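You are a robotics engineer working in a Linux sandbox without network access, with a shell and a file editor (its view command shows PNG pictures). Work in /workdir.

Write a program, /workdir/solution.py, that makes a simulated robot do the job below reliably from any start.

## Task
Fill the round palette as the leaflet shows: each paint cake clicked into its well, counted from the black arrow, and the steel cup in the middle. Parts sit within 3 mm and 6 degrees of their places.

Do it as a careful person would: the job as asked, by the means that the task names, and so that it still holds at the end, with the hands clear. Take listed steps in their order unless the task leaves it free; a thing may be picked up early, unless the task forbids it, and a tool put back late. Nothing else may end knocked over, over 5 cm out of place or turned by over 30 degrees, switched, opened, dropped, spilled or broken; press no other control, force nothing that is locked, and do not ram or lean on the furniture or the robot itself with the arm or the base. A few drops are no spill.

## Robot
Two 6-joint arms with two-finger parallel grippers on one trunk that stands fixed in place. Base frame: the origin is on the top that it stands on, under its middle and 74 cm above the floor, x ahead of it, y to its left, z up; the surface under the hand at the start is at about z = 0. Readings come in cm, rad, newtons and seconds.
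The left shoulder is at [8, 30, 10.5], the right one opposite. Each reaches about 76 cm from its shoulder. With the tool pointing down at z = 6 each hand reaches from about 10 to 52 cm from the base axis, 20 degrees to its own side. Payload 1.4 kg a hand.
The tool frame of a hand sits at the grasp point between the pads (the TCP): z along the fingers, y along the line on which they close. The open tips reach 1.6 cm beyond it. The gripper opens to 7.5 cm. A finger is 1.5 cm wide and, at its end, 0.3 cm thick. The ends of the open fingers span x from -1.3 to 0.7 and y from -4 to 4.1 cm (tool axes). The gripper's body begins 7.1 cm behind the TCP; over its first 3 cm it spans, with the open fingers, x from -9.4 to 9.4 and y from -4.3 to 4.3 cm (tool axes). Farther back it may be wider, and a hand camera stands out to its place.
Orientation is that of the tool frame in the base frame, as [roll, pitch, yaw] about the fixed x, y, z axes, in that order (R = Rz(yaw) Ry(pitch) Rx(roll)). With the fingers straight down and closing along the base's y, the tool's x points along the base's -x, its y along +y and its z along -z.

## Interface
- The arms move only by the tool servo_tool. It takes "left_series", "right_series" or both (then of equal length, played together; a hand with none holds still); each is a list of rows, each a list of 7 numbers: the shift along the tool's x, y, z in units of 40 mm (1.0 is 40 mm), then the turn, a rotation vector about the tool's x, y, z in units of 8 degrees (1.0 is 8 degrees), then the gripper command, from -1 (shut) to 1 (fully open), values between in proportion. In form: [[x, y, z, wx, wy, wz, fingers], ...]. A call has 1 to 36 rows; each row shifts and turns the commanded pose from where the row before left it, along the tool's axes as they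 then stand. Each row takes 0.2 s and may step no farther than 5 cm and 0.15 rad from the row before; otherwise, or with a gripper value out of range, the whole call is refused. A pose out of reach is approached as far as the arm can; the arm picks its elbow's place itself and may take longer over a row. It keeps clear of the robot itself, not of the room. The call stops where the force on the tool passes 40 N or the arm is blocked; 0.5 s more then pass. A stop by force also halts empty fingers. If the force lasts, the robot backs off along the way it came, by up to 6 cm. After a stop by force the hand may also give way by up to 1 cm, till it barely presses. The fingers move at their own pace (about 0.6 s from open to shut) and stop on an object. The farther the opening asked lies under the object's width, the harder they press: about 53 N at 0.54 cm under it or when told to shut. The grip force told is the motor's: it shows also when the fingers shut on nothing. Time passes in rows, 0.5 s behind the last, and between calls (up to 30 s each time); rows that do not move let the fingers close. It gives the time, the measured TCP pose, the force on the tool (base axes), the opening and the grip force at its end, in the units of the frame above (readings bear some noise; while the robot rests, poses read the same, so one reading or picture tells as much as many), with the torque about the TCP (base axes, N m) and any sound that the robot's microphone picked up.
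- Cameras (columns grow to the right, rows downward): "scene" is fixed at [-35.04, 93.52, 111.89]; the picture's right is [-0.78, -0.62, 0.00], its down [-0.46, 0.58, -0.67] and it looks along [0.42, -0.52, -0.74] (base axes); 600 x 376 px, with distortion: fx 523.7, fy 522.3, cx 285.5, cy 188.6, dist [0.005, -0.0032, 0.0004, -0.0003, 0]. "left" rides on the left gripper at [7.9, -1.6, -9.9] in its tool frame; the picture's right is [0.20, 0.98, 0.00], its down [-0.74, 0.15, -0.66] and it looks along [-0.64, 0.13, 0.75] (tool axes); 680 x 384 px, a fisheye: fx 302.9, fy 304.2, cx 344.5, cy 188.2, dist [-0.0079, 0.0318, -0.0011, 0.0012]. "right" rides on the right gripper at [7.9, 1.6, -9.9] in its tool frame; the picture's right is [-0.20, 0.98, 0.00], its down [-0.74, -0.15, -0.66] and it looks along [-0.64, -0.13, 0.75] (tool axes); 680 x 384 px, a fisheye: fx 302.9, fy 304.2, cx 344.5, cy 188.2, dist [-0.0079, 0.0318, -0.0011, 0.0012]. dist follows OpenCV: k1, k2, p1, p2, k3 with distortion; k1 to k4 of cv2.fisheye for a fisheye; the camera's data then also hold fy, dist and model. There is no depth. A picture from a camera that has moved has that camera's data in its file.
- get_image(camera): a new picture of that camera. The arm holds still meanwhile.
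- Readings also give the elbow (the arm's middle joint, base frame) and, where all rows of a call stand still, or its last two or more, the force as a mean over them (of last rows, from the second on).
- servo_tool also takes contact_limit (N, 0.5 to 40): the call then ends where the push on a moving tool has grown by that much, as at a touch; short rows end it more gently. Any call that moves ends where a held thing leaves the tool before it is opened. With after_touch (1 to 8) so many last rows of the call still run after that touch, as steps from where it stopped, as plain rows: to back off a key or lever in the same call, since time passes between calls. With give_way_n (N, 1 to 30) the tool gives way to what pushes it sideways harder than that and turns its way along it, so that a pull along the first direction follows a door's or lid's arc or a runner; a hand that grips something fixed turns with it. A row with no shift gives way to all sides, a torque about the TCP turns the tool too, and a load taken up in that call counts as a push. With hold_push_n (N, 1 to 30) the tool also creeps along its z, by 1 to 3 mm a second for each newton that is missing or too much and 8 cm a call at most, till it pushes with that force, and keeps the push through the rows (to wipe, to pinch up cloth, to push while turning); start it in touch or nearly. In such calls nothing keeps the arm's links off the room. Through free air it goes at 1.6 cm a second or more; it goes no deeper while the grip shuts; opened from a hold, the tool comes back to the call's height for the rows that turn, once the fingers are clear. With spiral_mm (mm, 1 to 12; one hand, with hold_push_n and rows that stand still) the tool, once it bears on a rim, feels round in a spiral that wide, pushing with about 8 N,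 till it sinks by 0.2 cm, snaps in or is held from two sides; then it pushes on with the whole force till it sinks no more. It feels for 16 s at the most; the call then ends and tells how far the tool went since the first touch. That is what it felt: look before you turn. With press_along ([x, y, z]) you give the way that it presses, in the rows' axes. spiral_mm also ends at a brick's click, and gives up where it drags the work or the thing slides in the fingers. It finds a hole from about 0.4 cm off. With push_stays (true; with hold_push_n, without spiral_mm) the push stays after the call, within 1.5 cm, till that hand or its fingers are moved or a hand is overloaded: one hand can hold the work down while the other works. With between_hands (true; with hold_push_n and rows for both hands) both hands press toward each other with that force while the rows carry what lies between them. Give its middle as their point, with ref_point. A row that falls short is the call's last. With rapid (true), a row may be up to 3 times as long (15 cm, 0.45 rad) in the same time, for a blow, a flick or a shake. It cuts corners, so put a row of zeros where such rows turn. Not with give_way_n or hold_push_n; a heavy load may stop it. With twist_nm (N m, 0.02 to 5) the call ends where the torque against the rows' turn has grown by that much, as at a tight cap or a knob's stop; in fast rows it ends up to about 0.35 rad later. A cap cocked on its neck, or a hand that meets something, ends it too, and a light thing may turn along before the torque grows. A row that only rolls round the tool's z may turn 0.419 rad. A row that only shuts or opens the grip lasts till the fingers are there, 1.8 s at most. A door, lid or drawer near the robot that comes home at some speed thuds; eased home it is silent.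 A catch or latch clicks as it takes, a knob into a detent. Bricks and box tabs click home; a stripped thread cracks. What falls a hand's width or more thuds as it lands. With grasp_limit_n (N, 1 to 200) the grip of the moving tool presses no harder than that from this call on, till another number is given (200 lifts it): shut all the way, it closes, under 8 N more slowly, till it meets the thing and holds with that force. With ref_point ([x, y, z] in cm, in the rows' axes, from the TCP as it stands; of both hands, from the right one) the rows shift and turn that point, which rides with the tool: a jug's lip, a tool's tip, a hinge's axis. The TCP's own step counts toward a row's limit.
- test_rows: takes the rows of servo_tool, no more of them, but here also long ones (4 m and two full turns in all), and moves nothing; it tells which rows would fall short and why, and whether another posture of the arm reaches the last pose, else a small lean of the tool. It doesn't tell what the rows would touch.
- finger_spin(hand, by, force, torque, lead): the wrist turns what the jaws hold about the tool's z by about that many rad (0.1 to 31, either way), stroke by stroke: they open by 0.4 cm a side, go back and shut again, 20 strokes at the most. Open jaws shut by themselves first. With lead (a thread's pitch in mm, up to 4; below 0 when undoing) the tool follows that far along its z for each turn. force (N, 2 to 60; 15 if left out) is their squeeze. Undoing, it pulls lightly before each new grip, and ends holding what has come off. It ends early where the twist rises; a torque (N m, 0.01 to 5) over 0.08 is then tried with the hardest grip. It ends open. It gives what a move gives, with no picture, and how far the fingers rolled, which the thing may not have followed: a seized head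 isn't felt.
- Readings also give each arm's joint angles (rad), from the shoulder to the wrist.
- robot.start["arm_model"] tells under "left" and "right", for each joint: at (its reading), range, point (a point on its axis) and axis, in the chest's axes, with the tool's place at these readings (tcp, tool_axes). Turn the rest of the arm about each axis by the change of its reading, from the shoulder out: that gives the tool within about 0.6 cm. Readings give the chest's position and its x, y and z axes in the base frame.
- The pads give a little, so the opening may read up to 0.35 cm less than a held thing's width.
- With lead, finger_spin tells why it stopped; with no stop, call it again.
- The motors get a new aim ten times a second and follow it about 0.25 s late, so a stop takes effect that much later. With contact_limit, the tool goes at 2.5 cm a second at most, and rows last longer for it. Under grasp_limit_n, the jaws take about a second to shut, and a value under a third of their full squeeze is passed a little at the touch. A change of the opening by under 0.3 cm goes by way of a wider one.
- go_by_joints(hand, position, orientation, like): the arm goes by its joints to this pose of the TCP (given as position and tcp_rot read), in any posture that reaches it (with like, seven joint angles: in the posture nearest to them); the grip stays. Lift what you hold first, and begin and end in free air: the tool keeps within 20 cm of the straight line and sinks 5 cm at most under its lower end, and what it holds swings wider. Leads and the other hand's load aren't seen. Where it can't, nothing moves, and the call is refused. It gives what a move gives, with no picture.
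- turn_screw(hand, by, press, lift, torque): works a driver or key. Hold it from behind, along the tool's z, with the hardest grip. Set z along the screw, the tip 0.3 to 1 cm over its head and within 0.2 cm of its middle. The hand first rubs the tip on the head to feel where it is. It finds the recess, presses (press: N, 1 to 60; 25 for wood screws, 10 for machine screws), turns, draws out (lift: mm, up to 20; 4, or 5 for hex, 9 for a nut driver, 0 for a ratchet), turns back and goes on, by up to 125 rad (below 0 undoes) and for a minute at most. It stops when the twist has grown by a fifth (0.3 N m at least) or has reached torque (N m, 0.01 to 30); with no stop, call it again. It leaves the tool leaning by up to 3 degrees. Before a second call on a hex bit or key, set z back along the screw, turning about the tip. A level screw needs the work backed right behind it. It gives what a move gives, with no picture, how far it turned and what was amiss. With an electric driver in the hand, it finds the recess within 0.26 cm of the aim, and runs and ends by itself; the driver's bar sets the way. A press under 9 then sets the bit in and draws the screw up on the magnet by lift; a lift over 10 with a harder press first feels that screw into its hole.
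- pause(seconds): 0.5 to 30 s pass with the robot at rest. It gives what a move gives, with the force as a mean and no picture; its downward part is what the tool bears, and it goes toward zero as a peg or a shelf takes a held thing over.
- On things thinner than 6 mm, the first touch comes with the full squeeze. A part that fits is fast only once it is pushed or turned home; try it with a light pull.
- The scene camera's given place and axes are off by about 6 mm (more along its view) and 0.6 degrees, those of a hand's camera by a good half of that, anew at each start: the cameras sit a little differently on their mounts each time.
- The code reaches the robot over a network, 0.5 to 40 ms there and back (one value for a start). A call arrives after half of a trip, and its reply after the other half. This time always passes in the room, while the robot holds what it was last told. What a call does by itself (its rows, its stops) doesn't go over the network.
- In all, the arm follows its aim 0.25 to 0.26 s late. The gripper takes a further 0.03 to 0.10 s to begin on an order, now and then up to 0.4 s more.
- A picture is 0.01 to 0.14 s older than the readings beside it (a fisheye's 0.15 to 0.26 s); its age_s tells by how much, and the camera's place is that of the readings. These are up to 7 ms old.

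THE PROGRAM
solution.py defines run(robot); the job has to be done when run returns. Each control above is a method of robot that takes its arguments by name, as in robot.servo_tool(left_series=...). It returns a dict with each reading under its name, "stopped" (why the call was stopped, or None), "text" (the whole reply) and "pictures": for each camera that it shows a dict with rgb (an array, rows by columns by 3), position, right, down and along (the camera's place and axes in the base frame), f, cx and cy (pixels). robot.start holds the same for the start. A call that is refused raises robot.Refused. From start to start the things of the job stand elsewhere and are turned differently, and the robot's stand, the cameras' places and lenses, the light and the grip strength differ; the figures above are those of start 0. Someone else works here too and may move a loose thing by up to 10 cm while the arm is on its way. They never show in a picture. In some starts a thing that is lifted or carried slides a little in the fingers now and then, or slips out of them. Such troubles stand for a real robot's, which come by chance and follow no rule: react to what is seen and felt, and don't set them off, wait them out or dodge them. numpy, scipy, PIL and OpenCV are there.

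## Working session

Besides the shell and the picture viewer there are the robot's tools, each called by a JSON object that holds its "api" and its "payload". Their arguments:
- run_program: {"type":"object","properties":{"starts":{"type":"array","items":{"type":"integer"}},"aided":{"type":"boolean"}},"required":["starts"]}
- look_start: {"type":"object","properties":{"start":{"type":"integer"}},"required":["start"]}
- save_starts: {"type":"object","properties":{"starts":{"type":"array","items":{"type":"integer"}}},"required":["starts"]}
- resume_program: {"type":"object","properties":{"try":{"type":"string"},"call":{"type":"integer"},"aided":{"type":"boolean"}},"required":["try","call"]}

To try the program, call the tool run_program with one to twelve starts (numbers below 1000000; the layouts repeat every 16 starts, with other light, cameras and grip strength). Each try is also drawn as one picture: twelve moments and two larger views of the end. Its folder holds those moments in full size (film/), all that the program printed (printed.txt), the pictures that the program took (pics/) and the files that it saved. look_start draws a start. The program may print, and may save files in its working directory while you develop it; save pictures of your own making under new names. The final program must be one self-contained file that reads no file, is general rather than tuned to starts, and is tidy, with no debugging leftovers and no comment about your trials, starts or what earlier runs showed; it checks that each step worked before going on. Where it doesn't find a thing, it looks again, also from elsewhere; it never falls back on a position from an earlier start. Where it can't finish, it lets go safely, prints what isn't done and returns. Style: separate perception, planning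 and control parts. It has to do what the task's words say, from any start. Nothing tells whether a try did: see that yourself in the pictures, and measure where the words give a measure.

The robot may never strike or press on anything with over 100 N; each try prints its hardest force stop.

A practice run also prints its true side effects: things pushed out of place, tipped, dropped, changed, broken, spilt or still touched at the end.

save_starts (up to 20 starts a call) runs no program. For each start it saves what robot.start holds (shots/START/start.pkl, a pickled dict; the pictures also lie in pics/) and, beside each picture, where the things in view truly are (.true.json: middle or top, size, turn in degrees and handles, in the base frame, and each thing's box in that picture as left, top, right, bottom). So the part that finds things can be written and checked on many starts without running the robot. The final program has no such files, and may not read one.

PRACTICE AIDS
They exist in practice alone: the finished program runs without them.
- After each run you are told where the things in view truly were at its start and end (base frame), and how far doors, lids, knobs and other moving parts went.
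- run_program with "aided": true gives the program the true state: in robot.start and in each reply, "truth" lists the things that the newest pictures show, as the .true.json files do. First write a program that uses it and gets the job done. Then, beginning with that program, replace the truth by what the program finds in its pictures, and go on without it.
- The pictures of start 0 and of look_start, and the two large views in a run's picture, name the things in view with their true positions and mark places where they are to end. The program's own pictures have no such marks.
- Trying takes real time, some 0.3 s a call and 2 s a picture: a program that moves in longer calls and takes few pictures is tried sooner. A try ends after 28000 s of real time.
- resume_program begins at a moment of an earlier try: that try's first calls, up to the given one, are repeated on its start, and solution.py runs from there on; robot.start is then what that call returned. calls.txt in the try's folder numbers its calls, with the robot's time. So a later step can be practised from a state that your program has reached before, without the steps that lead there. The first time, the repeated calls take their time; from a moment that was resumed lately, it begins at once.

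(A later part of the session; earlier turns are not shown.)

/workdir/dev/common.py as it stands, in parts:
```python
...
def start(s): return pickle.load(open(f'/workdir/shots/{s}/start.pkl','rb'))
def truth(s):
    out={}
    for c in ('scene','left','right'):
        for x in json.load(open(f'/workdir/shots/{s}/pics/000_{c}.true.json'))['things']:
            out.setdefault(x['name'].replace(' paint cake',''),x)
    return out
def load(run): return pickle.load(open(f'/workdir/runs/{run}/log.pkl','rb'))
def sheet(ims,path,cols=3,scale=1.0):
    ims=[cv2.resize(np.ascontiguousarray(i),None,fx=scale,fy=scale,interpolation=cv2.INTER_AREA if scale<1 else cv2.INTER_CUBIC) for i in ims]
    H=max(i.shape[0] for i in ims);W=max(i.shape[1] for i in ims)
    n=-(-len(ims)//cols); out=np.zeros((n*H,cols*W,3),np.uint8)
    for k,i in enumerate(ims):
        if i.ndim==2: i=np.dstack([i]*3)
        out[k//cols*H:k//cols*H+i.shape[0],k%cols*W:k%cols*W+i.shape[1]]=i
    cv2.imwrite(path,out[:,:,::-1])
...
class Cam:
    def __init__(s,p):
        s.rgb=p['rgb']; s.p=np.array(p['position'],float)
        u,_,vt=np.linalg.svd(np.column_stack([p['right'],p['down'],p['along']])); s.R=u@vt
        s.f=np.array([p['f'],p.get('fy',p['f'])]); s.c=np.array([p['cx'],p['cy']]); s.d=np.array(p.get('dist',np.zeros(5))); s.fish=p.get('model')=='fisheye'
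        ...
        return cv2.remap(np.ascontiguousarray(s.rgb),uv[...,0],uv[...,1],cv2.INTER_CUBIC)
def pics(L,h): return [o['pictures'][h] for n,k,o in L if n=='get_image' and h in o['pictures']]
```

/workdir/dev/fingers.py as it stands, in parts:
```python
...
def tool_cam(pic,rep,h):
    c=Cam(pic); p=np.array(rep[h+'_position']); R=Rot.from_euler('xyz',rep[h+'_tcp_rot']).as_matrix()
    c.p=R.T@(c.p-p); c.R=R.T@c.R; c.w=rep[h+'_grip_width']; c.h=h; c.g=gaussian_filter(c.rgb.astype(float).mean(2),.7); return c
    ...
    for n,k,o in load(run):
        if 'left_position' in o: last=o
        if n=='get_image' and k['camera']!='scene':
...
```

```bash
cd /workdir; mkdir -p src; cat > src/a_head.py <<'E'
"""Fill the round palette as its leaflet shows.

Lengths are in cm, angles in rad, and a pose is a 4 x 4 matrix in the base frame.
The file has five parts: the job, geometry, perception, planning and control.
"""
import itertools
from dataclasses import dataclass, field

import cv2
import numpy as np
from scipy.optimize import linear_sum_assignment
from scipy.spatial.transform import Rotation

# ======================================================================
# The job: what the leaflet shows, and the sizes of the things
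# ======================================================================

# Clockwise from the arrow. This is also the order of the leaflet's steps.
CAKES = ("yellow", "orange", "red", "pink", "purple", "blue", "teal", "green", "brown", "black", "white")
CUP = "cup"
PARTS = CAKES + (CUP,)

CAKE_RADIUS, CAKE_HEIGHT, CAKE_FOOT = 1.3, 1.7, 0.55
CUP_RADIUS, CUP_BORE, CUP_HEIGHT = 2.3, 2.05, 3.6
PLATE_RADIUS, PLATE_TOP = 10.3, 1.2
SLOT_CIRCLE, SLOT_ANGLE = 8.04, np.pi / 6
WELL_RING = (1.37, 1.635, 1.8)  # inner radius, outer radius, top
CUP_RING = (2.405, 2.745, 1.97)
ARROW = np.array([[6.91, -1.31, PLATE_TOP], [9.72, 0.0, PLATE_TOP], [6.91, 1.31, PLATE_TOP]])
BOARD_FLOOR, BOARD_RIM = 0.6, 1.0
LEAFLET_WIDTH, LEAFLET_DEPTH, LEAFLET_HEIGHT, LEAFLET_LEAN = 42.0, 19.3, 26.5, 0.45


def radius_of(name):
    return CUP_RADIUS if name == CUP else CAKE_RADIUS


def height_of(name):
    return CUP_HEIGHT if name == CUP else CAKE_HEIGHT


def ring_of(name):
    return CUP_RING if name == CUP else WELL_RING


def seat_of(name):
    """The middle of a seated part's underside in the palette's frame, whose x is the arrow."""
    if name == CUP:
        return np.array([0.0, 0.0, PLATE_TOP])
    return SLOT_CIRCLE * heading(-SLOT_ANGLE * (CAKES.index(name) + 1)) + PLATE_TOP * UP


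E
cat > src/b_geom.py <<'E'
# ======================================================================
# Geometry and the arms' kinematics
# ======================================================================

UP = np.array([0.0, 0.0, 1.0])
MIRROR = {"left": -1, "right": 1}  # the left arm is the mirror image of the right one
ARM_BASE = {"left": np.array([6.0, 30.0, 0.0]), "right": np.array([6.0, -30.0, 0.0])}
SHOULDER = np.array([2.0, 0.0, 10.5])
UPPER_ARM, FOREARM, WRIST = 26.4, np.array([-6.0, 0.0, 24.5]), 7.4
WRIST_TO_TCP = np.array([4.4, 0.0, 16.63])
JOINT_RANGE = np.array([[-2.58, 3.01], [-1.535, 2.059], [0.035, 3.054], [-1.535, 1.535], [0.035, 3.106], [-2.059, 2.059]])
FULL_OPENING = 7.5


def unit(v):
    return v / (np.linalg.norm(v, axis=-1, keepdims=True) + 1e-12)


def heading(angle):
    angle = np.asarray(angle, float)
    return np.stack([np.cos(angle), np.sin(angle), 0 * angle], -1)


def around(count):
    return heading(np.arange(count) * 2 * np.pi / count)


def wrap(angle, period=2 * np.pi):
    return (angle + period / 2) % period - period / 2


def rot_x(angle):
    c, s = np.cos(angle), np.sin(angle)
    return np.array([[1, 0, 0], [0, c, -s], [0, s, c]])


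def rot_y(angle):
    c, s = np.cos(angle), np.sin(angle)
    return np.array([[c, 0, s], [0, 1, 0], [-s, 0, c]])


def rot_z(angle):
    c, s = np.cos(angle), np.sin(angle)
    return np.array([[c, -s, 0], [s, c, 0], [0, 0, 1]])


def from_rotvec(vector):
    return cv2.Rodrigues(np.asarray(vector, float))[0]


def to_rotvec(axes):
    return Rotation.from_matrix(axes).as_rotvec()


def angle_between(a, b):
    return float(np.arccos(np.clip(unit(a) @ unit(b), -1, 1)))


def turn_onto(a, b):
    """The smallest rotation that takes direction a to direction b."""
    axis = np.cross(a, b)
    if np.linalg.norm(axis) < 1e-9:
        axis = np.cross(a, np.eye(3)[np.argmin(np.abs(a))])
    return from_rotvec(unit(axis) * angle_between(a, b))


def make_pose(position=(0, 0, 0), axes=np.eye(3)):
    pose = np.eye(4)
    pose[:3, :3], pose[:3, 3] = axes, position
    return pose


def invert(pose):
    return make_pose(-pose[:3, 3] @ pose[:3, :3], pose[:3, :3].T)


def transform(pose, points):
    return np.asarray(points, float) @ pose[:3, :3].T + pose[:3, 3]


def shifted(pose, shift):
    return make_pose(pose[:3, 3] + shift, pose[:3, :3])


def displaced(pose, change):
    """The pose after a shift and a turn about its own origin, both in the parent's axes."""
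    return make_pose(pose[:3, 3] + change[:3], from_rotvec(change[3:]) @ pose[:3, :3])


def difference(pose, reference):
    return np.r_[pose[:3, 3] - reference[:3, 3], to_rotvec(pose[:3, :3] @ reference[:3, :3].T)]


def yaw_of(pose):
    return float(np.arctan2(pose[1, 0], pose[0, 0]))


def flat_distance(a, b):
    return np.linalg.norm(np.asarray(a)[..., :2] - np.asarray(b)[..., :2], axis=-1)


def bearing(side, point):
    """The direction of a point as seen from that arm's base."""
    return float(np.arctan2(point[1] - ARM_BASE[side][1], point[0] - ARM_BASE[side][0]))


def tool_axes(yaw, lean=0.0):
    """Fingers down, the camera facing along yaw; a positive lean swings the tips ahead."""
    return rot_z(yaw) @ rot_y(np.pi - lean)


def arm_chain(side, joints):
    """The tool's pose, and the places of shoulder, elbow, forearm's end and wrist."""
    sign = MIRROR[side]
    swing = rot_z(sign * joints[0])
    upper, fore, hand = (swing @ rot_y(a) for a in np.cumsum(joints[1:4]))
    points = ARM_BASE[side] + np.cumsum([swing @ SHOULDER, UPPER_ARM * upper[:, 2], fore @ FOREARM, WRIST * hand[:, 2]], 0)
    axes = hand @ rot_x(sign * (joints[4] - np.pi / 2)) @ rot_z(sign * joints[5])
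    return make_pose(points[3] + axes @ WRIST_TO_TCP, axes), points


def joints_for(side, pose):
    """The elbow-up joint angles for a tool pose, whatever their limits; None beyond the arm's length."""
    sign = MIRROR[side]
    wrist = transform(pose, -WRIST_TO_TCP)
    swing = bearing(side, wrist)
    local = rot_z(-swing) @ pose[:3, :3]
    pitch = np.arctan2(local[0, 2], local[2, 2]) % (2 * np.pi)
    out = flat_distance(wrist, ARM_BASE[side]) - SHOULDER[0] - WRIST * np.sin(pitch)
    up = wrist[2] - SHOULDER[2] - WRIST * np.cos(pitch)
    fore = np.linalg.norm(FOREARM)
    cosine = (out ** 2 + up ** 2 - UPPER_ARM ** 2 - fore ** 2) / (2 * UPPER_ARM * fore)
    if abs(cosine) > 0.93:
        return None
    bend = np.arccos(cosine)
    lift = np.arctan2(out, up) - np.arctan2(fore * np.sin(bend), UPPER_ARM + fore * cosine)
    elbow = bend - np.arctan2(FOREARM[0], FOREARM[2])
    return np.array([sign * swing, lift, elbow, pitch - lift - elbow,
                     np.pi / 2 - sign * np.arcsin(np.clip(local[1, 2], -1, 1)), sign * np.arctan2(local[1, 0], local[1, 1])])


def joint_margin(joints):
    if joints is None:
        return -np.inf
    return min((joints - JOINT_RANGE[:, 0]).min(), (JOINT_RANGE[:, 1] - joints).min())


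E
cat > src/c_view.py <<'E'
# ======================================================================
# Perception: pictures and contour fitting
# ======================================================================


def sample(image, pixels):
    """Values of a float image between its pixels; NaN outside it."""
    flat = np.asarray(pixels, np.float32).reshape(-1, 2)
    grid = np.pad(flat, ((0, 256 - len(flat) % 256), (0, 0))).reshape(-1, 256, 2)
    values = cv2.remap(image, grid, None, cv2.INTER_LINEAR, borderValue=(np.nan,) * 3)
    return values.reshape(-1, *image.shape[2:])[:len(flat)].reshape(*np.shape(pixels)[:-1], *image.shape[2:])


def given_camera_pose(picture):
    u, _, vt = np.linalg.svd(np.column_stack([picture["right"], picture["down"], picture["along"]]))
    return make_pose(picture["position"], u @ vt)


class View:
    """A picture with its lens and its camera's pose. Pixels that show nothing of use are NaN."""

    def __init__(self, picture, pose):
        self.pose = pose
        self.focal = np.array([picture["f"], picture.get("fy", picture["f"])])
        self.centre = np.array([picture["cx"], picture["cy"]])
        self.fisheye = picture.get("model") == "fisheye"
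        self.dist = np.array(picture.get("dist", np.zeros(5)), float)
        self.rgb = cv2.GaussianBlur(np.asarray(picture["rgb"], np.float32), (0, 0), 0.6)
        if self.fisheye:
            self.hide(cv2.dilate(cv2.erode(np.uint8(self.rgb.max(2) < 8), np.ones((7, 7))), np.ones((15, 15))))

    @property
    def eye(self):
        return self.pose[:3, 3]

    def hide(self, mask):
        self.rgb[mask > 0] = np.nan

    def project(self, points):
        local = (np.asarray(points, float) - self.eye) @ self.pose[:3, :3]
        if self.fisheye:
            off_axis = np.hypot(local[..., 0], local[..., 1]) + 1e-12
            theta = np.arctan2(off_axis, local[..., 2])
            bent = theta * np.polyval([*self.dist[3::-1], 1], np.minimum(theta, 1.3) ** 2)
            return local[..., :2] * (bent / off_axis)[..., None] * self.focal + self.centre
        x, y = np.moveaxis(local[..., :2] / np.maximum(local[..., 2:], 1e-3), -1, 0)
        k1, k2, p1, p2, k3 = self.dist
        r2 = np.minimum(x * x + y * y, 2.0)
        gain = 1 + r2 * (k1 + r2 * (k2 + r2 * k3))
        return np.stack([x * gain + 2 * p1 * x * y + p2 * (r2 + 2 * x * x),
                         y * gain + 2 * p2 * x * y + p1 * (r2 + 2 * y * y)], -1) * self.focal + self.centre

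    def colours(self, points):
        return sample(self.rgb, self.project(points))

    def pixels_per_cm(self, point):
        return self.focal[0] / np.linalg.norm(point - self.eye)

    def silhouette(self, solids, margin=0):
        """A mask of the convex solids that are given by their corners."""
        mask = np.zeros(self.rgb.shape[:2], np.uint8)
        for corners in solids:
            pixels = np.clip(self.project(corners), -4000, 4000)
            cv2.fillConvexPoly(mask, cv2.convexHull(np.int32(np.round(pixels))), 1)
        return cv2.dilate(mask, cv2.getStructuringElement(cv2.MORPH_ELLIPSE, (2 * margin + 1,) * 2))


def cylinder(pose, radius, height):
    rim = radius * around(16)
    return transform(pose, np.vstack([rim, rim + height * UP]))


# A contour is an array (n, 3, 3). For each of its points it holds the place, the
# direction along the contour, and the direction across it in which the picture gets brighter.

def circle_contour(centre, radius, count, brighter_outside):
    radial = around(count)
    return np.stack([centre + radius * radial, np.cross(UP, radial), radial if brighter_outside else -radial], 1)


def line_contour(start, end, count, brighter):
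    points = start + np.linspace(0.12, 0.88, count)[:, None] * (end - start)
    return np.stack([points, np.tile(unit(end - start), (count, 1)), np.tile(brighter, (count, 1))], 1)


def contour_in_view(view, pose, contour):
    """The pixels of a contour, and its normals there, which point to the brighter side."""
    pixels = view.project(transform(pose, contour[:, 0]))
    along, across = (view.project(transform(pose, contour[:, 0] + 0.01 * contour[:, k])) - pixels for k in (1, 2))
    normals = unit(along[:, ::-1] * [1, -1])
    return pixels, normals * np.where((normals * across).sum(1) < 0, -1, 1)[:, None]


def strongest_edges(strength, offsets):
    """For each row, the offset and height of its peak. Rows with gaps or without a peak get height 0."""
    whole = np.isfinite(strength).all(1)
    strength = np.nan_to_num(strength)
    best = strength.argmax(1)
    inner, rows = np.clip(best, 1, len(offsets) - 2), np.arange(len(best))
    before, peak, after = (strength[rows, inner + k] for k in (-1, 0, 1))
    between = np.clip(0.5 * (before - after) / (before - 2 * peak + after - 1e-9), -1, 1)
    return offsets[inner] + between * (offsets[1] - offsets[0]), peak * (whole & (best == inner)), whole


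def brightness_edges(image, least):
    """An edge finder for steps in brightness of at least that size."""
    def find(pixels, normals, reach):
        offsets = np.arange(-reach - 1, reach + 1.01, 0.5)
        profile = sample(image, pixels[:, None] + offsets[:, None] * normals[:, None])
        offset, height, whole = strongest_edges(profile[:, 2:] - profile[:, :-2], offsets[1:-1])
        return offset, np.clip(height / least - 0.5, 0, 1), whole
    return find


@dataclass
class Fit:
    pose: np.ndarray
    seen: int = 0  # contour points in view
    matched: int = 0  # those of them that lie on an edge

    @property
    def support(self):
        return self.matched / max(self.seen, 1)


def fit_contours(view, pose, features, reach, expected, spread):
    """Move a pose so that its contours meet the edges found within reach pixels of them.

    features holds pairs of a contour and its edge finder. The pose is drawn toward the
    expected one; spread tells how far it may stray from it (three shifts, three turns).
    """
    found = []
    for contour, find in features:
        pixels, normals = contour_in_view(view, pose, contour)
        offset, weight, whole = find(pixels, normals, reach)
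        found.append((contour[:, 0], pixels + offset[:, None] * normals, normals, weight, whole))
    points, edges, normals, weight, whole = (np.concatenate(column) for column in zip(*found))

    def misses(trial):
        return ((view.project(transform(trial, points)) - edges) * normals).sum(1)

    pull = np.diag(np.asarray(spread, float) ** -2)
    for tolerance in np.geomspace(reach / 2, max(reach / 6, 0.45), 4):
        miss = misses(pose)
        slope = np.column_stack([(misses(displaced(pose, 1e-4 * axis)) - miss) / 1e-4 for axis in np.eye(6)])
        weighted = slope.T * weight / (1 + (miss / tolerance) ** 2) / max(reach / 3, 1) ** 2
        pose = displaced(pose, -np.linalg.solve(weighted @ slope + pull, weighted @ miss + pull @ difference(pose, expected)))
    return Fit(pose, int(whole.sum()), int(((weight > 0.3) & (np.abs(misses(pose)) < 0.9)).sum()))


def table_grid(corner, far_corner, height, cell):
    x, y = np.meshgrid(np.arange(corner[0], far_corner[0], cell), np.arange(corner[1], far_corner[1], cell), indexing="ij")
    return np.dstack([x, y, np.full_like(x, height)])


def peaks(score, apart, least, most):
    """Indices of the highest local maxima of a map, the best first."""
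    is_peak = (score >= cv2.dilate(score, np.ones((2 * apart + 1,) * 2))) & (score > least)
    return sorted(map(tuple, np.argwhere(is_peak)), key=lambda index: -score[index])[:most]


# ======================================================================
# Perception: the hand in its own camera
# ======================================================================

# A finger with its pad at y = 0: tip (inner, outer, rear), bend, shoulder, and the pad's rear corner.
FINGER = np.array([[0.75, -0.03, 1.35], [0.89, 0.18, 1.26], [-0.41, -0.07, 1.21],
                   [0.92, 0.645, -1.49], [0.96, 2.085, -5.04], [-4.49, 0.12, -3.51]])


def finger_corners(opening, sign, corners=FINGER):
    return (corners + [0, opening / 2, 0]) * [1, sign, 1]


def gripper_solids(opening):
    """Convex pieces that cover the gripper as its own camera sees it, in the tool's frame."""
    waist = [[0.92, 0, -1.49], [-2.8, 0, -1.49], [-2.8, 0.5, -1.49], FINGER[3]]
    neck = [[1.0, 0.2, -4.0], [1.0, 1.75, -4.0], [-5.0, 0.1, -4.0], [-5.0, 1.5, -4.0]]
    root = list(itertools.product((1.05, -6.8), (0.15, 2.4), (-5.4, -7.6)))
    solids = [finger_corners(opening, sign, np.vstack(piece))
              for sign in (1, -1) for piece in ((FINGER[:3], waist), (waist, neck), (neck, root))]
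    rail = [np.array(list(itertools.product((1.2, -8.5), (y, y + 2), (-6.3, -11)))) for y in range(-6, 6, 2)]
    return solids + rail


def find_camera_mount(picture, expected, opening):
    """Where a hand's camera truly sits in the tool's frame, from the outline of the open fingers."""
    lines = []
    for sign in (1, -1):
        inner, outer, rear, bend, shoulder, heel = finger_corners(opening, sign)
        outward = np.array([0.0, sign, 0.0])
        lines += [line_contour(outer, bend, 14, outward), line_contour(bend, shoulder, 14, outward),
                  line_contour(rear, heel, 18, -outward), line_contour(inner, rear, 4, -outward),
                  line_contour(inner, outer, 3, UP)]
    view = View(picture, expected)
    grey = view.rgb.mean(2)
    fit = Fit(np.eye(4))
    for reach in (24, 14, 8, 4, 2, 2):
        finder = brightness_edges(np.log(grey + 10), 0.05) if reach > 2 else brightness_edges(grey, 5)
        fit = fit_contours(view, fit.pose, [(np.vstack(lines), finder)], reach, np.eye(4), [0.4] * 3 + [0.005] * 3)
    return Fit(invert(fit.pose) @ expected, fit.seen, fit.matched)


# ======================================================================
# Perception: the palette
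# ======================================================================

PLATE_EDGE = circle_contour(PLATE_TOP * UP, PLATE_RADIUS, 150, False)
ARROW_EDGE = np.vstack([line_contour(a, b, 10, unit(np.cross(b - a, UP))) for a, b in zip(ARROW, np.roll(ARROW, -1, 0))])


def ring_contour(name):
    inner, outer, top = ring_of(name)
    centre = np.r_[seat_of(name)[:2], top]
    count = int(18 * inner)
    return np.vstack([circle_contour(centre, inner, count, True), circle_contour(centre, outer, count, False)])


def contour_contrast(view, image, pose, contour, width, full):
    """For each point, how clearly (-1 to 1) the image steps up across the contour; NaN where it is hidden."""
    pixels, normals = contour_in_view(view, pose, contour)
    return np.clip((sample(image, pixels + width * normals) - sample(image, pixels - width * normals)) / full, -1, 1)


def plate_candidates(view, image, corner, far_corner):
    """Middles of bright discs of the plate's size within a stretch of the table."""
    cell, border = 0.4, PLATE_RADIUS + 2
    grid = table_grid(np.subtract(corner, border), np.add(far_corner, border), PLATE_TOP, cell)
    slope = np.nan_to_num(np.gradient(sample(image, view.project(grid))))
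    slope /= np.maximum(np.hypot(*slope), 0.08)
    count = int(border / cell)
    offsets = cell * np.mgrid[-count:count + 1, -count:count + 1]
    distance = np.hypot(*offsets) + 1e-9
    inward = -offsets / distance * np.exp(-((distance - PLATE_RADIUS) / 0.7) ** 2)
    score = sum(cv2.filter2D(slope[k], -1, inward[k]) for k in (0, 1))[count:-count, count:-count]
    return [grid[count:, count:][index] * [1, 1, 0] for index in peaks(score, 5, 20, 3)]


def fit_palette(view, image, centre, yaw, filled, spread):
    """Fit the palette from a guess of its middle. Also tells whether the arrow showed its turn.

    Without the arrow, the turn that is nearest to yaw is taken among those that fit the wells.
    """
    edges = brightness_edges(image, 0.03)
    expected = make_pose(centre, rot_z(yaw))
    fit = Fit(expected)
    for reach in (0.8, 0.4, 0.2):
        pixels = max(reach * view.pixels_per_cm(centre), 2)
        fit = fit_contours(view, fit.pose, [(PLATE_EDGE, brightness_edges(image, 0.06))], pixels, expected, spread)

    def turned(angle):
        return fit.pose @ make_pose(axes=rot_z(angle))

    def best_turn(contour, angles, width, full):
        scores = [np.nansum(contour_contrast(view, image, turned(a), contour, width, full)) for a in angles]
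        return angles[np.argmax(scores)], max(scores) / len(contour)

    width = max(0.13 * view.pixels_per_cm(centre), 1)
    rings = np.vstack([ARROW_EDGE] + [ring_contour(name) for name in PARTS])
    fit.pose = turned(best_turn(rings, np.arange(-0.5, 0.5, 1 / 40) * SLOT_ANGLE, width, 0.15)[0])
    angle, clearness = best_turn(ARROW_EDGE, np.arange(12) * SLOT_ANGLE, 2 * width, 0.6)
    if clearness > 0.7:
        fit.pose = turned(angle)
    expected = make_pose(centre, rot_z(yaw_of(fit.pose)))
    for reach in (1.5 * width, width, width, 1.5):
        seated = [cylinder(fit.pose @ make_pose(seat_of(name) + 0.6 * UP), radius_of(name), height_of(name) - 0.6) for name in filled]
        edges = brightness_edges(np.where(view.silhouette(seated) > 0, np.float32(np.nan), image), 0.03)
        fit = fit_contours(view, fit.pose, [(np.vstack([PLATE_EDGE, rings]), edges)], max(reach, 1.5), expected, spread)
    return fit, clearness


def find_palette(view, corner, far_corner, yaw, filled, spread):
    image = np.log(view.rgb[..., 0] + 30)
    best = None
    for centre in plate_candidates(view, image, corner, far_corner):
        found = fit_palette(view, image, centre, yaw, filled, spread)
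        if best is None or found[0].matched > best[0].matched:
            best = found
        if best[0].support > 0.7:
            break
    return best


E
cat > dev/sol.py <<'E'
import glob,sys,types
sys.path.insert(0,'/workdir/dev')
src=''.join(open(f).read() for f in sorted(glob.glob('/workdir/src/*.py')))
open('/workdir/out/built.py','w').write(src)
sys.path.insert(0,'/workdir/out')
import built as S
from built import *
from common import start,truth,load,sheet,pickle,json
np.set_printoptions(precision=2,suppress=True,linewidth=190)
def rpose(rep,h): return make_pose(rep[h+'_position'],Rotation.from_euler('xyz',rep[h+'_tcp_rot']).as_matrix())
def shots(run):
    T={}
    for i,(n,k,o) in enumerate(load(run)):
        if 'left_position' in o: last=o
        for x in o.get('truth',[]): T[x['name'].replace(' paint cake','').replace('steel water ','')]=x
        for c,p in o.get('pictures',{}).items(): yield i,c,p,last,dict(T)
def tpal(T): return make_pose([*T['round palette']['centre'][:2],0],rot_z(np.radians(T['round palette']['yaw']+90)))
def draw(rgb,pts,k=2,gamma=1):
    im=cv2.resize((255*(np.nan_to_num(rgb)/255.)**gamma).astype(np.uint8),None,fx=k,fy=k,interpolation=cv2.INTER_CUBIC)
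    for P,col in zip(pts,[(255,0,0),(0,0,255),(0,255,255),(255,0,255)]*9):
        for u in P: cv2.circle(im,tuple(np.round(np.clip(u,-1e4,1e4)*k+(k-1)/2).astype(int).tolist()),1 if k>1 else 0,col,-1)
    return im
E
cat > dev/t_pal.py <<'E'
from sol import *
import time
data=[]
for run in ('003_start2','004_start3','004_start8','004_start10'):
    mount={}
    for i,c,p,rep,T in shots(run):
        if c=='scene': continue
        tool=rpose(rep,c)
        if c not in mount:
            f=find_camera_mount(p,invert(tool)@given_camera_pose(p),rep[c+'_grip_width']); mount[c]=f.pose; print(run,c,f.pose[:3,3],f.support)
        v=View(p,tool@mount[c]); v.hide(v.silhouette([transform(tool,s) for s in gripper_solids(rep[c+'_grip_width'])],2))
        tp=tpal(T); t=time.time()
        r=find_palette(v,(15,-35),(45,35),yaw_of(tp),[],[2,2,.7,.05,.05,.1])
        if r is None: print(i,None); continue
        f,cl=r; d=difference(f.pose,tp)
        if f.support<.75 or i<8: print(i,c,d[:3],np.degrees(d[3:]),f.seen,round(f.support,2),round(cl,2),round(time.time()-t,2))
        if f.support>.7 and f.seen>250: data.append((run,c,np.delete(rep[c+'_joint angles'],2),tool,f.pose,tp,rep[c+'_ft_force'],rep[c+'_ft_torque']))
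pickle.dump(data,open('out/cal.pkl','wb')); print(len(data))
E
python3 dev/t_pal.py
```

```text
003_start2 right [  7.75   1.77 -10.07] 0.9433962264150944
0 right [12.96 -5.72  0.42] [-3.45  1.17 -7.79] 726 0.1 0.34 0.13
003_start2 left [  8.27  -1.64 -10.36] 0.9905660377358491
0 left [12.68 17.15  0.01] [-0.19 -1.3  -6.64] 752 0.07 0.02 0.12
67 right [-2.88 23.81 -0.12] [-3.75 -2.46  9.58] 596 0.09 0.47 0.11
76 right [ 9.26 -2.27  0.22] [ -1.13   0.11 -14.81] 621 0.1 0.2 0.12
91 right [  0.79 -16.79  -0.06] [-1.52 -1.71 -9.67] 631 0.07 0.07 0.12
004_start3 right [ 7.93  1.9  -9.68] 0.9905660377358491
0 right [-0.8  -0.26 -0.23] [ 0.27 -3.1   3.41] 264 0.89 0.98 0.08
004_start3 left [ 8.03 -1.68 -9.95] 0.9622641509433962
0 left [ 0.23 -1.11  0.51] [-4.3  -1.37 -2.27] 212 0.51 0.97 0.11
5 right [2.85 6.72 0.38] [ 1.83  2.55 -6.  ] 718 0.09 0.28 0.12
7 right [0.1  2.24 0.27] [ 3.83 -2.08  3.23] 632 0.92 1.0 0.04
9 right [0.79 1.58 0.35] [2.31 1.54 5.4 ] 575 0.23 0.86 0.12
11 right [1.54 7.39 0.78] [ 0.31  3.34 15.84] 794 0.13 0.33 0.12
13 right [ 2.63 -0.25  0.81] [-0.54  3.85  3.92] 720 0.12 0.34 0.12
23 right [-1.79  6.71  0.39] [ 1.13 -0.65  8.32] 640 0.11 0.07 0.12
25 right [3.31 3.92 0.17] [-1.71  1.08 -6.33] 682 0.16 0.54 0.12
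27 right [-2.39  4.46  0.74] [ -1.65   3.   -11.78] 770 0.11 0.22 0.12
31 right [-0.07  2.75  0.58] [ 3.8  -3.51  5.15] 665 0.39 0.76 0.12
33 right [2.05 3.78 0.48] [-1.6   1.56 -1.1 ] 780 0.18 0.46 0.12
35 right [2.64 6.88 0.22] [-1.6   2.35 -6.82] 722 0.15 0.45 0.12
41 right [-1.92  4.22  0.23] [4.22 1.17 3.4 ] 793 0.71 0.92 0.04
45 right [-0.96  1.66  0.7 ] [ 2.36 -1.1  -8.03] 530 0.26 0.22 0.12
48 left [-0.66  0.61 -0.86] [-1.84  2.07 -1.53] 625 0.44 0.89 0.12
58 left [ 0.06 -1.18  0.79] [0.99 6.54 2.82] 481 0.18 0.55 0.12
60 left [-0.85  0.1  -0.42] [-1.63  0.64 -2.28] 696 0.38 0.14 0.12
72 left [-0.8   0.31 -0.49] [-0.96  1.41  1.52] 722 0.4 0.0 0.12
74 left [-0.73  0.12 -0.31] [-1.14  0.73  2.54] 659 0.41 0.54 0.12
76 left [-1.11 -1.47  0.29] [-0.73 -4.66  2.53] 746 0.17 0.23 0.12
78 left [-0.7   0.63 -0.69] [-1.87  1.88 -1.15] 657 0.43 0.83 0.12
84 left [-0.86  1.63 -1.15] [ -3.52  -1.18 -13.25] 794 0.22 0.19 0.12
88 left [ 0.27 -2.27  0.04] [-0.2  -5.26  4.23] 524 0.22 0.17 0.12
004_start8 right [  8.16   1.95 -10.82] 1.0
0 right [15.41 -3.93  0.34] [-2.07 -2.94 13.19] 631 0.07 0.04 0.12
004_start8 left [ 7.71 -1.82 -9.8 ] 0.9528301886792453
0 left [ 9.27 19.83  0.28] [-0.17 -0.6  -5.47] 513 0.07 0.01 0.12
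5 right [-0.39 -0.48 -0.2 ] [ 0.    2.29 -0.84] 497 0.75 0.0 0.08
7 right [-0.51 -0.6  -0.18] [-0.23  2.15 -1.18] 611 0.86 0.43 0.04
11 right [-0.28 -0.07 -0.15] [ 0.71  2.27 -1.  ] 470 0.74 0.98 0.04
15 right [-0.23 -0.66 -0.63] [-0.27  2.2  -1.18] 575 0.61 0.87 0.12
17 right [-0.42 -0.6  -0.49] [-0.16  2.43 -1.09] 723 0.72 0.96 0.04
19 right [-0.14 -0.8  -0.5 ] [-0.42  1.91 -1.26] 731 0.69 0.97 0.12
21 right [-0.21 -0.37 -0.09] [-0.07  2.13 -1.35] 604 0.75 0.98 0.04
23 right [ 1.58 -1.38 -0.11] [ 0.02  2.01 -0.11] 608 0.69 1.0 0.12
25 right [-0.02 -0.37 -0.05] [ 0.01  1.55 -1.36] 601 0.75 0.37 0.04
27 right [-0.31 -0.22 -0.17] [ 0.69  2.79 -1.22] 619 0.7 0.99 0.04
29 right [-0.1  -0.52 -0.15] [-0.38  1.76 -1.43] 569 0.71 0.99 0.08
31 right [-0.31 -0.08  0.16] [ 0.    2.42 -0.83] 726 0.58 0.96 0.13
41 right [ 0.01 -1.56 -0.65] [-1.3   1.88 -1.66] 436 0.61 0.94 0.12
45 right [ 0.09 -0.04  0.18] [ 0.08  2.27 -1.7 ] 738 0.59 0.92 0.12
60 left [11.83 -3.75  0.56] [  2.66  -0.62 -10.67] 645 0.08 0.14 0.12
64 left [  7.77 -39.65  -0.45] [  2.1    0.14 -15.88] 526 0.09 0.0 0.12
74 left [  3.49 -24.86   0.65] [ 0.29 -0.93 13.1 ] 748 0.1 0.06 0.12
84 left [0.1  2.69 0.03] [0.73 0.52 1.  ] 794 0.49 0.3 0.12
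004_start10 right [ 7.78  1.52 -9.59] 0.9811320754716981
0 right [11.55 -5.44  0.06] [ 0.28 -1.72 -3.2 ] 536 0.12 0.0 0.12
004_start10 left [  7.75  -1.48 -10.16] 0.9811320754716981
0 left [7.43 4.07 0.46] [-1.34 -1.05 -5.56] 486 0.12 0.13 0.12
5 right [-3.18  2.44  0.88] [  0.6    1.75 -13.19] 512 0.1 0.08 0.12
7 right [0.21 0.83 0.38] [ 0.71 -1.33  2.06] 629 0.91 1.0 0.08
15 right [0.27 0.56 0.57] [-0.01 -1.43  1.33] 556 0.73 0.94 0.05
17 right [3.16 4.36 0.01] [ -0.6   -1.05 -10.54] 699 0.11 0.31 0.12
25 right [8.19 4.08 0.79] [-1.99  0.82  1.44] 653 0.1 0.2 0.12
27 right [0.7  1.45 0.06] [-2.09 -2.09 -3.14] 657 0.28 0.86 0.12
29 right [2.61 4.22 0.01] [ 0.58  0.78 -1.78] 634 0.1 0.25 0.12
31 right [0.31 0.43 0.11] [-0.08 -1.75  1.27] 664 0.72 0.63 0.04
41 right [-0.05  1.55  0.82] [ 1.24 -0.45  2.04] 631 0.67 0.84 0.12
45 right [-1.25 -0.05 -0.69] [-1.09 -0.09  2.38] 665 0.69 0.0 0.11
50 left [-0.38 -0.52  0.03] [-1.82 -1.22  1.61] 568 0.42 0.11 0.11
60 left [-0.52 -0.67  0.19] [-2.17 -1.32 -3.34] 707 0.39 0.55 0.11
74 left [-0.41 -0.52  0.04] [-2.03 -0.56 -2.4 ] 630 0.44 0.23 0.11
78 left [-0.17 -0.66  0.26] [ 0.22 -0.61  0.33] 757 0.36 0.17 0.11
84 left [-0.89 -0.19 -0.5 ] [-1.4   0.35  5.35] 794 0.35 0.14 0.11
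88 left [-0.4  -0.63 -0.06] [-3.38 -0.02  1.21] 569 0.53 0.19 0.11
75
```

```bash
cd /workdir; cat > dev/t_pal2.py <<'E'
from sol import *
ims=[]
for run,ids in (('004_start3',(5,13,48)),('004_start10',(17,50)),('004_start8',(31,))):
    mount={}
    for i,c,p,rep,T in shots(run):
        if c=='scene': continue
        tool=rpose(rep,c)
        if c not in mount: mount[c]=find_camera_mount(p,invert(tool)@given_camera_pose(p),rep[c+'_grip_width']).pose
        if i not in ids: continue
        v=View(p,tool@mount[c]); v.hide(v.silhouette([transform(tool,s) for s in gripper_solids(rep[c+'_grip_width'])],2))
        tp=tpal(T); print(i,[ (x-tp[:3,3]).round(1) for x in plate_candidates(v,np.log(v.rgb[...,0]+30),(15,-35),(45,35))])
        f,cl=find_palette(v,(15,-35),(45,35),yaw_of(tp),[],[2,2,.7,.05,.05,.1])
        C=np.vstack([PLATE_EDGE,ARROW_EDGE]+[ring_contour(n) for n in PARTS])[:,0]
        ims.append(draw(v.rgb,[v.project(transform(f.pose,C)),v.project(transform(tp,PLATE_EDGE[:,0]))],1)[::-1,::-1])
sheet(ims,'out/a.png',2,1.2)
E
python3 dev/t_pal2.py
```

```text
5 [array([-2.7, 28.4,  0. ]), array([ 3.7, -0.8,  0. ]), array([2.9, 7.2, 0. ])]
13 [array([ 3.7, -0. ,  0. ]), array([-1.9, 30.4,  0. ]), array([-0.3,  8.4,  0. ])]
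48 [array([-0.7,  0.8,  0. ]), array([-9.5,  5.2,  0. ]), array([-0.3,  6. ,  0. ])]
17 [array([-3.6,  3.5,  0. ]), array([3.6, 4.3, 0. ]), array([ 8. , 12.7,  0. ])]
50 [array([-0. , -0.5,  0. ]), array([ -1.6, -19.7,   0. ]), array([ -1.2, -24.5,   0. ])]
31 [array([-0.4, -0.1,  0. ]), array([-3.6, 28.3,  0. ]), array([12.4, -6.1,  0. ])]
```

View /workdir/out/a.png

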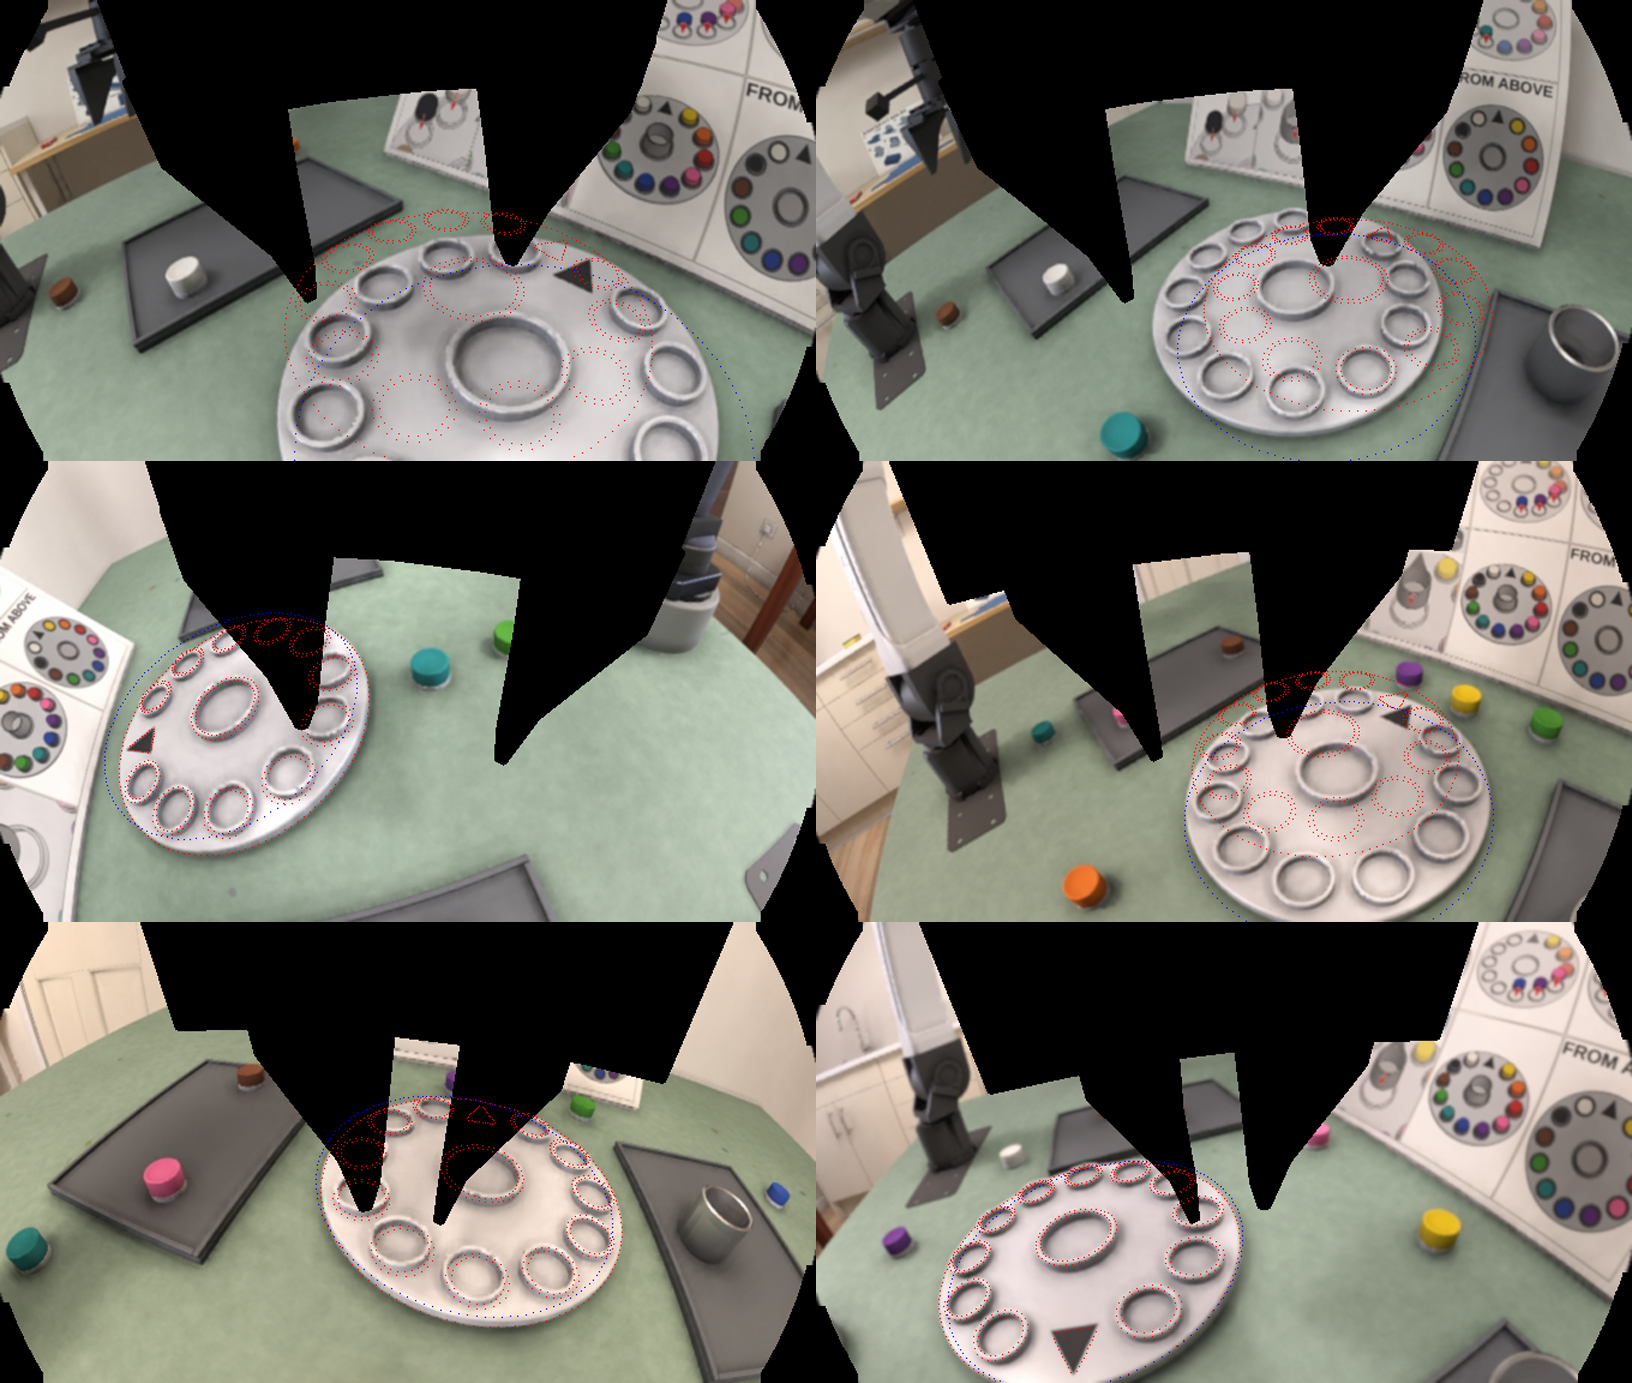

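```bash
cd /workdir; python3 - <<'E'
import re
p='src/c_view.py'; s=open(p).read()
s=s.replace('''class View:
    """A picture with its lens and its camera's pose. Pixels that show nothing of use are NaN."""
''','''TABLE_COLOUR = np.array([125.0, 153.0, 130.0], np.float32)  # in white light


def greenness(rgb):
    return np.log(rgb + 12) @ np.float32([-0.5, 1, -0.5])


def colourfulness(rgb):
    return np.ptp(rgb, axis=-1) / (rgb.max(-1) + 25)


def balanced(rgb):
    """The picture without its colour cast and at a standard brightness; the table top is the reference."""
    green = greenness(rgb)
    table = (green > 0.07) & (green < 0.3)
    return rgb * TABLE_COLOUR / np.median(rgb[table], 0) if table.sum() > 500 else rgb


class View:
    """A picture with its lens and its camera's pose. Pixels that show nothing of use are NaN."""
''')
s=s.replace('''        self.rgb = cv2.GaussianBlur(np.asarray(picture["rgb"], np.float32), (0, 0), 0.6)
''','''        self.rgb = balanced(cv2.GaussianBlur(np.asarray(picture["rgb"], np.float32), (0, 0), 0.6))
''')
a=s.index('def plate_candidates'); b=s.index('def fit_palette')
s=s[:a]+'''def plate_outline(view, pose):
    """The plate's silhouette: its upper edge on the far side, its lower edge on the near side."""
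    outline = PLATE_EDGE.copy()
    toward_eye = transform(invert(pose), view.eye) - outline[:, 0]
    outline[(toward_eye * outline[:, 2]).sum(1) < 0, 0, 2] = 0
    return outline


def plate_candidates(view, corner, far_corner):
    """Middles of white discs of the plate's size within a stretch of the table."""
    cell, count = 0.4, 34
    grid = table_grid(np.subtract(corner, count * cell), np.add(far_corner, count * cell), PLATE_TOP, cell)
    rgb = view.colours(grid)
    white = (greenness(rgb) < 0.08) & (colourfulness(rgb) < 0.2) & (rgb[..., 0] > 125)
    votes = np.float32(np.where(np.isnan(rgb[..., 0]), 0, np.where(white, 1, -1)))
    distance = cell * np.hypot(*np.mgrid[-count:count + 1, -count:count + 1])
    kernel = np.float32(np.where(distance < PLATE_RADIUS, 1, np.where(distance < count * cell, -1, 0)))
    score = cv2.filter2D(votes, -1, kernel / np.abs(kernel).sum())[count:-count, count:-count]
    return [grid[count:, count:][index] * [1, 1, 0] for index in peaks(score, 8, 0.1, 3)]


'''+s[b:]
s=s.replace('''    edges = brightness_edges(image, 0.03)
    expected = make_pose(centre, rot_z(yaw))
    fit = Fit(expected)
    for reach in (0.8, 0.4, 0.2):
        pixels = max(reach * view.pixels_per_cm(centre), 2)
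        fit = fit_contours(view, fit.pose, [(PLATE_EDGE, brightness_edges(image, 0.06))], pixels, expected, spread)
''','''    off_the_table = brightness_edges(cv2.GaussianBlur(-np.clip(greenness(view.rgb), 0, 0.2), (5, 5), 1), 0.015)
    expected = make_pose(centre, rot_z(yaw))
    fit = Fit(expected)
    for reach in (1.3, 0.7, 0.3):
        pixels = max(reach * view.pixels_per_cm(centre), 2)
        fit = fit_contours(view, fit.pose, [(plate_outline(view, fit.pose), off_the_table)], pixels, expected, spread)
''')
s=s.replace('plate_candidates(view, image, corner','plate_candidates(view, corner')
open(p,'w').write(s)
E
sed -i 's/f.support<.75 or i<8/f.support<.65/' dev/t_pal.py; python3 dev/t_pal.py
python3 - <<'E'
import sys; sys.path.insert(0,'dev')
from sol import *
for s in range(20):
    d=start(s); p=d['pictures']['scene']; v=View(p,given_camera_pose(p)); tp=tpal(truth(s))
    r=find_palette(v,(15,-35),(45,35),1.,[],[2,2,.7,.01,.01,.1])
    if r is None: print(s,None); continue
    f,cl=r; e=difference(f.pose,tp); print(s,e[:3],np.degrees(e[3:]),f.seen,round(f.support,2),round(cl,2), np.nanmedian(v.colours(transform(f.pose,around(30)*4.7+1.2*UP)),0))
E
```

```text
003_start2 right [  7.75   1.77 -10.07] 0.9433962264150944
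003_start2 left [  8.27  -1.64 -10.36] 0.9905660377358491
004_start3 right [ 7.93  1.89 -9.68] 0.9905660377358491
0 right [-0.81 -0.29 -0.15] [ 0.08 -2.52  3.86] 271 0.55 0.82 0.09
004_start3 left [ 8.03 -1.68 -9.95] 0.9622641509433962
25 right [0.92 2.94 0.91] [-0.27 -2.57 -2.5 ] 654 0.2 0.91 0.13
004_start8 right [  8.16   1.95 -10.82] 1.0
004_start8 left [ 7.71 -1.82 -9.79] 0.9528301886792453
15 right [-0.23 -0.66 -0.63] [-0.26  2.22 -1.19] 573 0.61 0.73 0.05
31 right [-0.32 -0.04  0.18] [ 0.51  2.39 -0.87] 722 0.52 0.83 0.09
41 right [ 0.01 -1.57 -0.65] [-1.31  1.9  -1.68] 436 0.61 0.79 0.05
45 right [ 0.1  -0.01  0.17] [ 0.27  2.21 -1.82] 730 0.59 0.79 0.12
004_start10 right [ 7.78  1.52 -9.59] 0.9811320754716981
004_start10 left [  7.75  -1.48 -10.16] 0.9811320754716981
108
0 [1.99 0.84 0.32] [ 0.1   0.02 -0.21] 794 0.48 0.81 [187.66 203.19 196.73]
1 [ 0.43 -1.14 -0.81] [ 0.19  0.04 -0.01] 794 0.79 0.95 [198.43 216.08 209.34]
2 [-1.5   0.25 -1.14] [-0.43  1.06  0.14] 794 0.67 0.94 [229.79 257.3  256.18]
3 [ 0.49 -0.4  -0.76] [-0.25  0.32  0.44] 794 0.66 0.92 [199.32 226.13 220.81]
4 [-0.87  1.47 -0.86] [0.36 0.36 0.79] 794 0.55 0.88 [212.63 237.4  233.19]
5 [ 0.19  0.94 -0.41] [-0.23 -0.26  0.73] 794 0.51 0.86 [224.13 246.31 243.43]
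6 [ 0.45 -1.68  0.23] [-0.39  0.01 -0.33] 794 0.68 0.92 [200.01 219.27 215.07]
7 [-1.46  2.13  0.4 ] [0.72 0.44 0.29] 794 0.67 0.83 [193.12 208.28 202.55]
8 [0.32 1.91 0.77] [ 0.35 -0.32  0.05] 794 0.48 0.77 [212.53 231.86 225.69]
9 [-0.82 -0.37 -0.41] [-0.33  0.13  0.1 ] 794 0.66 0.87 [210.57 231.32 227.47]
10 [-0.04  1.42  0.13] [ 0.21 -0.14  0.04] 794 0.63 0.83 [221.33 238.43 233.  ]
11 [ 1.64 -1.27 -0.12] [-0.38 -0.04 59.02] 794 0.45 0.51 [195.16 225.5  219.44]
12 [ 1.04 -0.28  0.69] [-0.23 -0.46  0.43] 794 0.6 0.81 [208.29 233.58 229.65]
13 [0.33 0.76 1.41] [ 0.06 -0.68 59.89] 794 0.37 0.08 [193.51 219.88 215.8 ]
14 [ 0.85 -0.97 -0.44] [ 0.04 -0.07 -0.07] 794 0.65 0.88 [200.66 221.06 215.63]
15 [ 0.55  0.11 -0.41] [ 0.2   0.08 -0.09] 794 0.66 0.81 [191.43 207.39 201.26]
16 [ 0.5  -1.28 -0.5 ] [-0.28  0.03 -0.59] 794 0.61 0.75 [192.76 208.98 203.31]
17 [-0.33 -0.06  0.06] [-0.14  0.22  0.62] 794 0.6 0.78 [194.44 217.8  213.59]
18 [ 0.89  0.42 -1.58] [ 0.87  0.19 -0.42] 794 0.65 0.89 [204.44 226.27 223.26]
19 [-0.31  1.44  0.8 ] [-0.03 -0.42 60.56] 794 0.42 0.07 [227.87 247.1  242.74]
```

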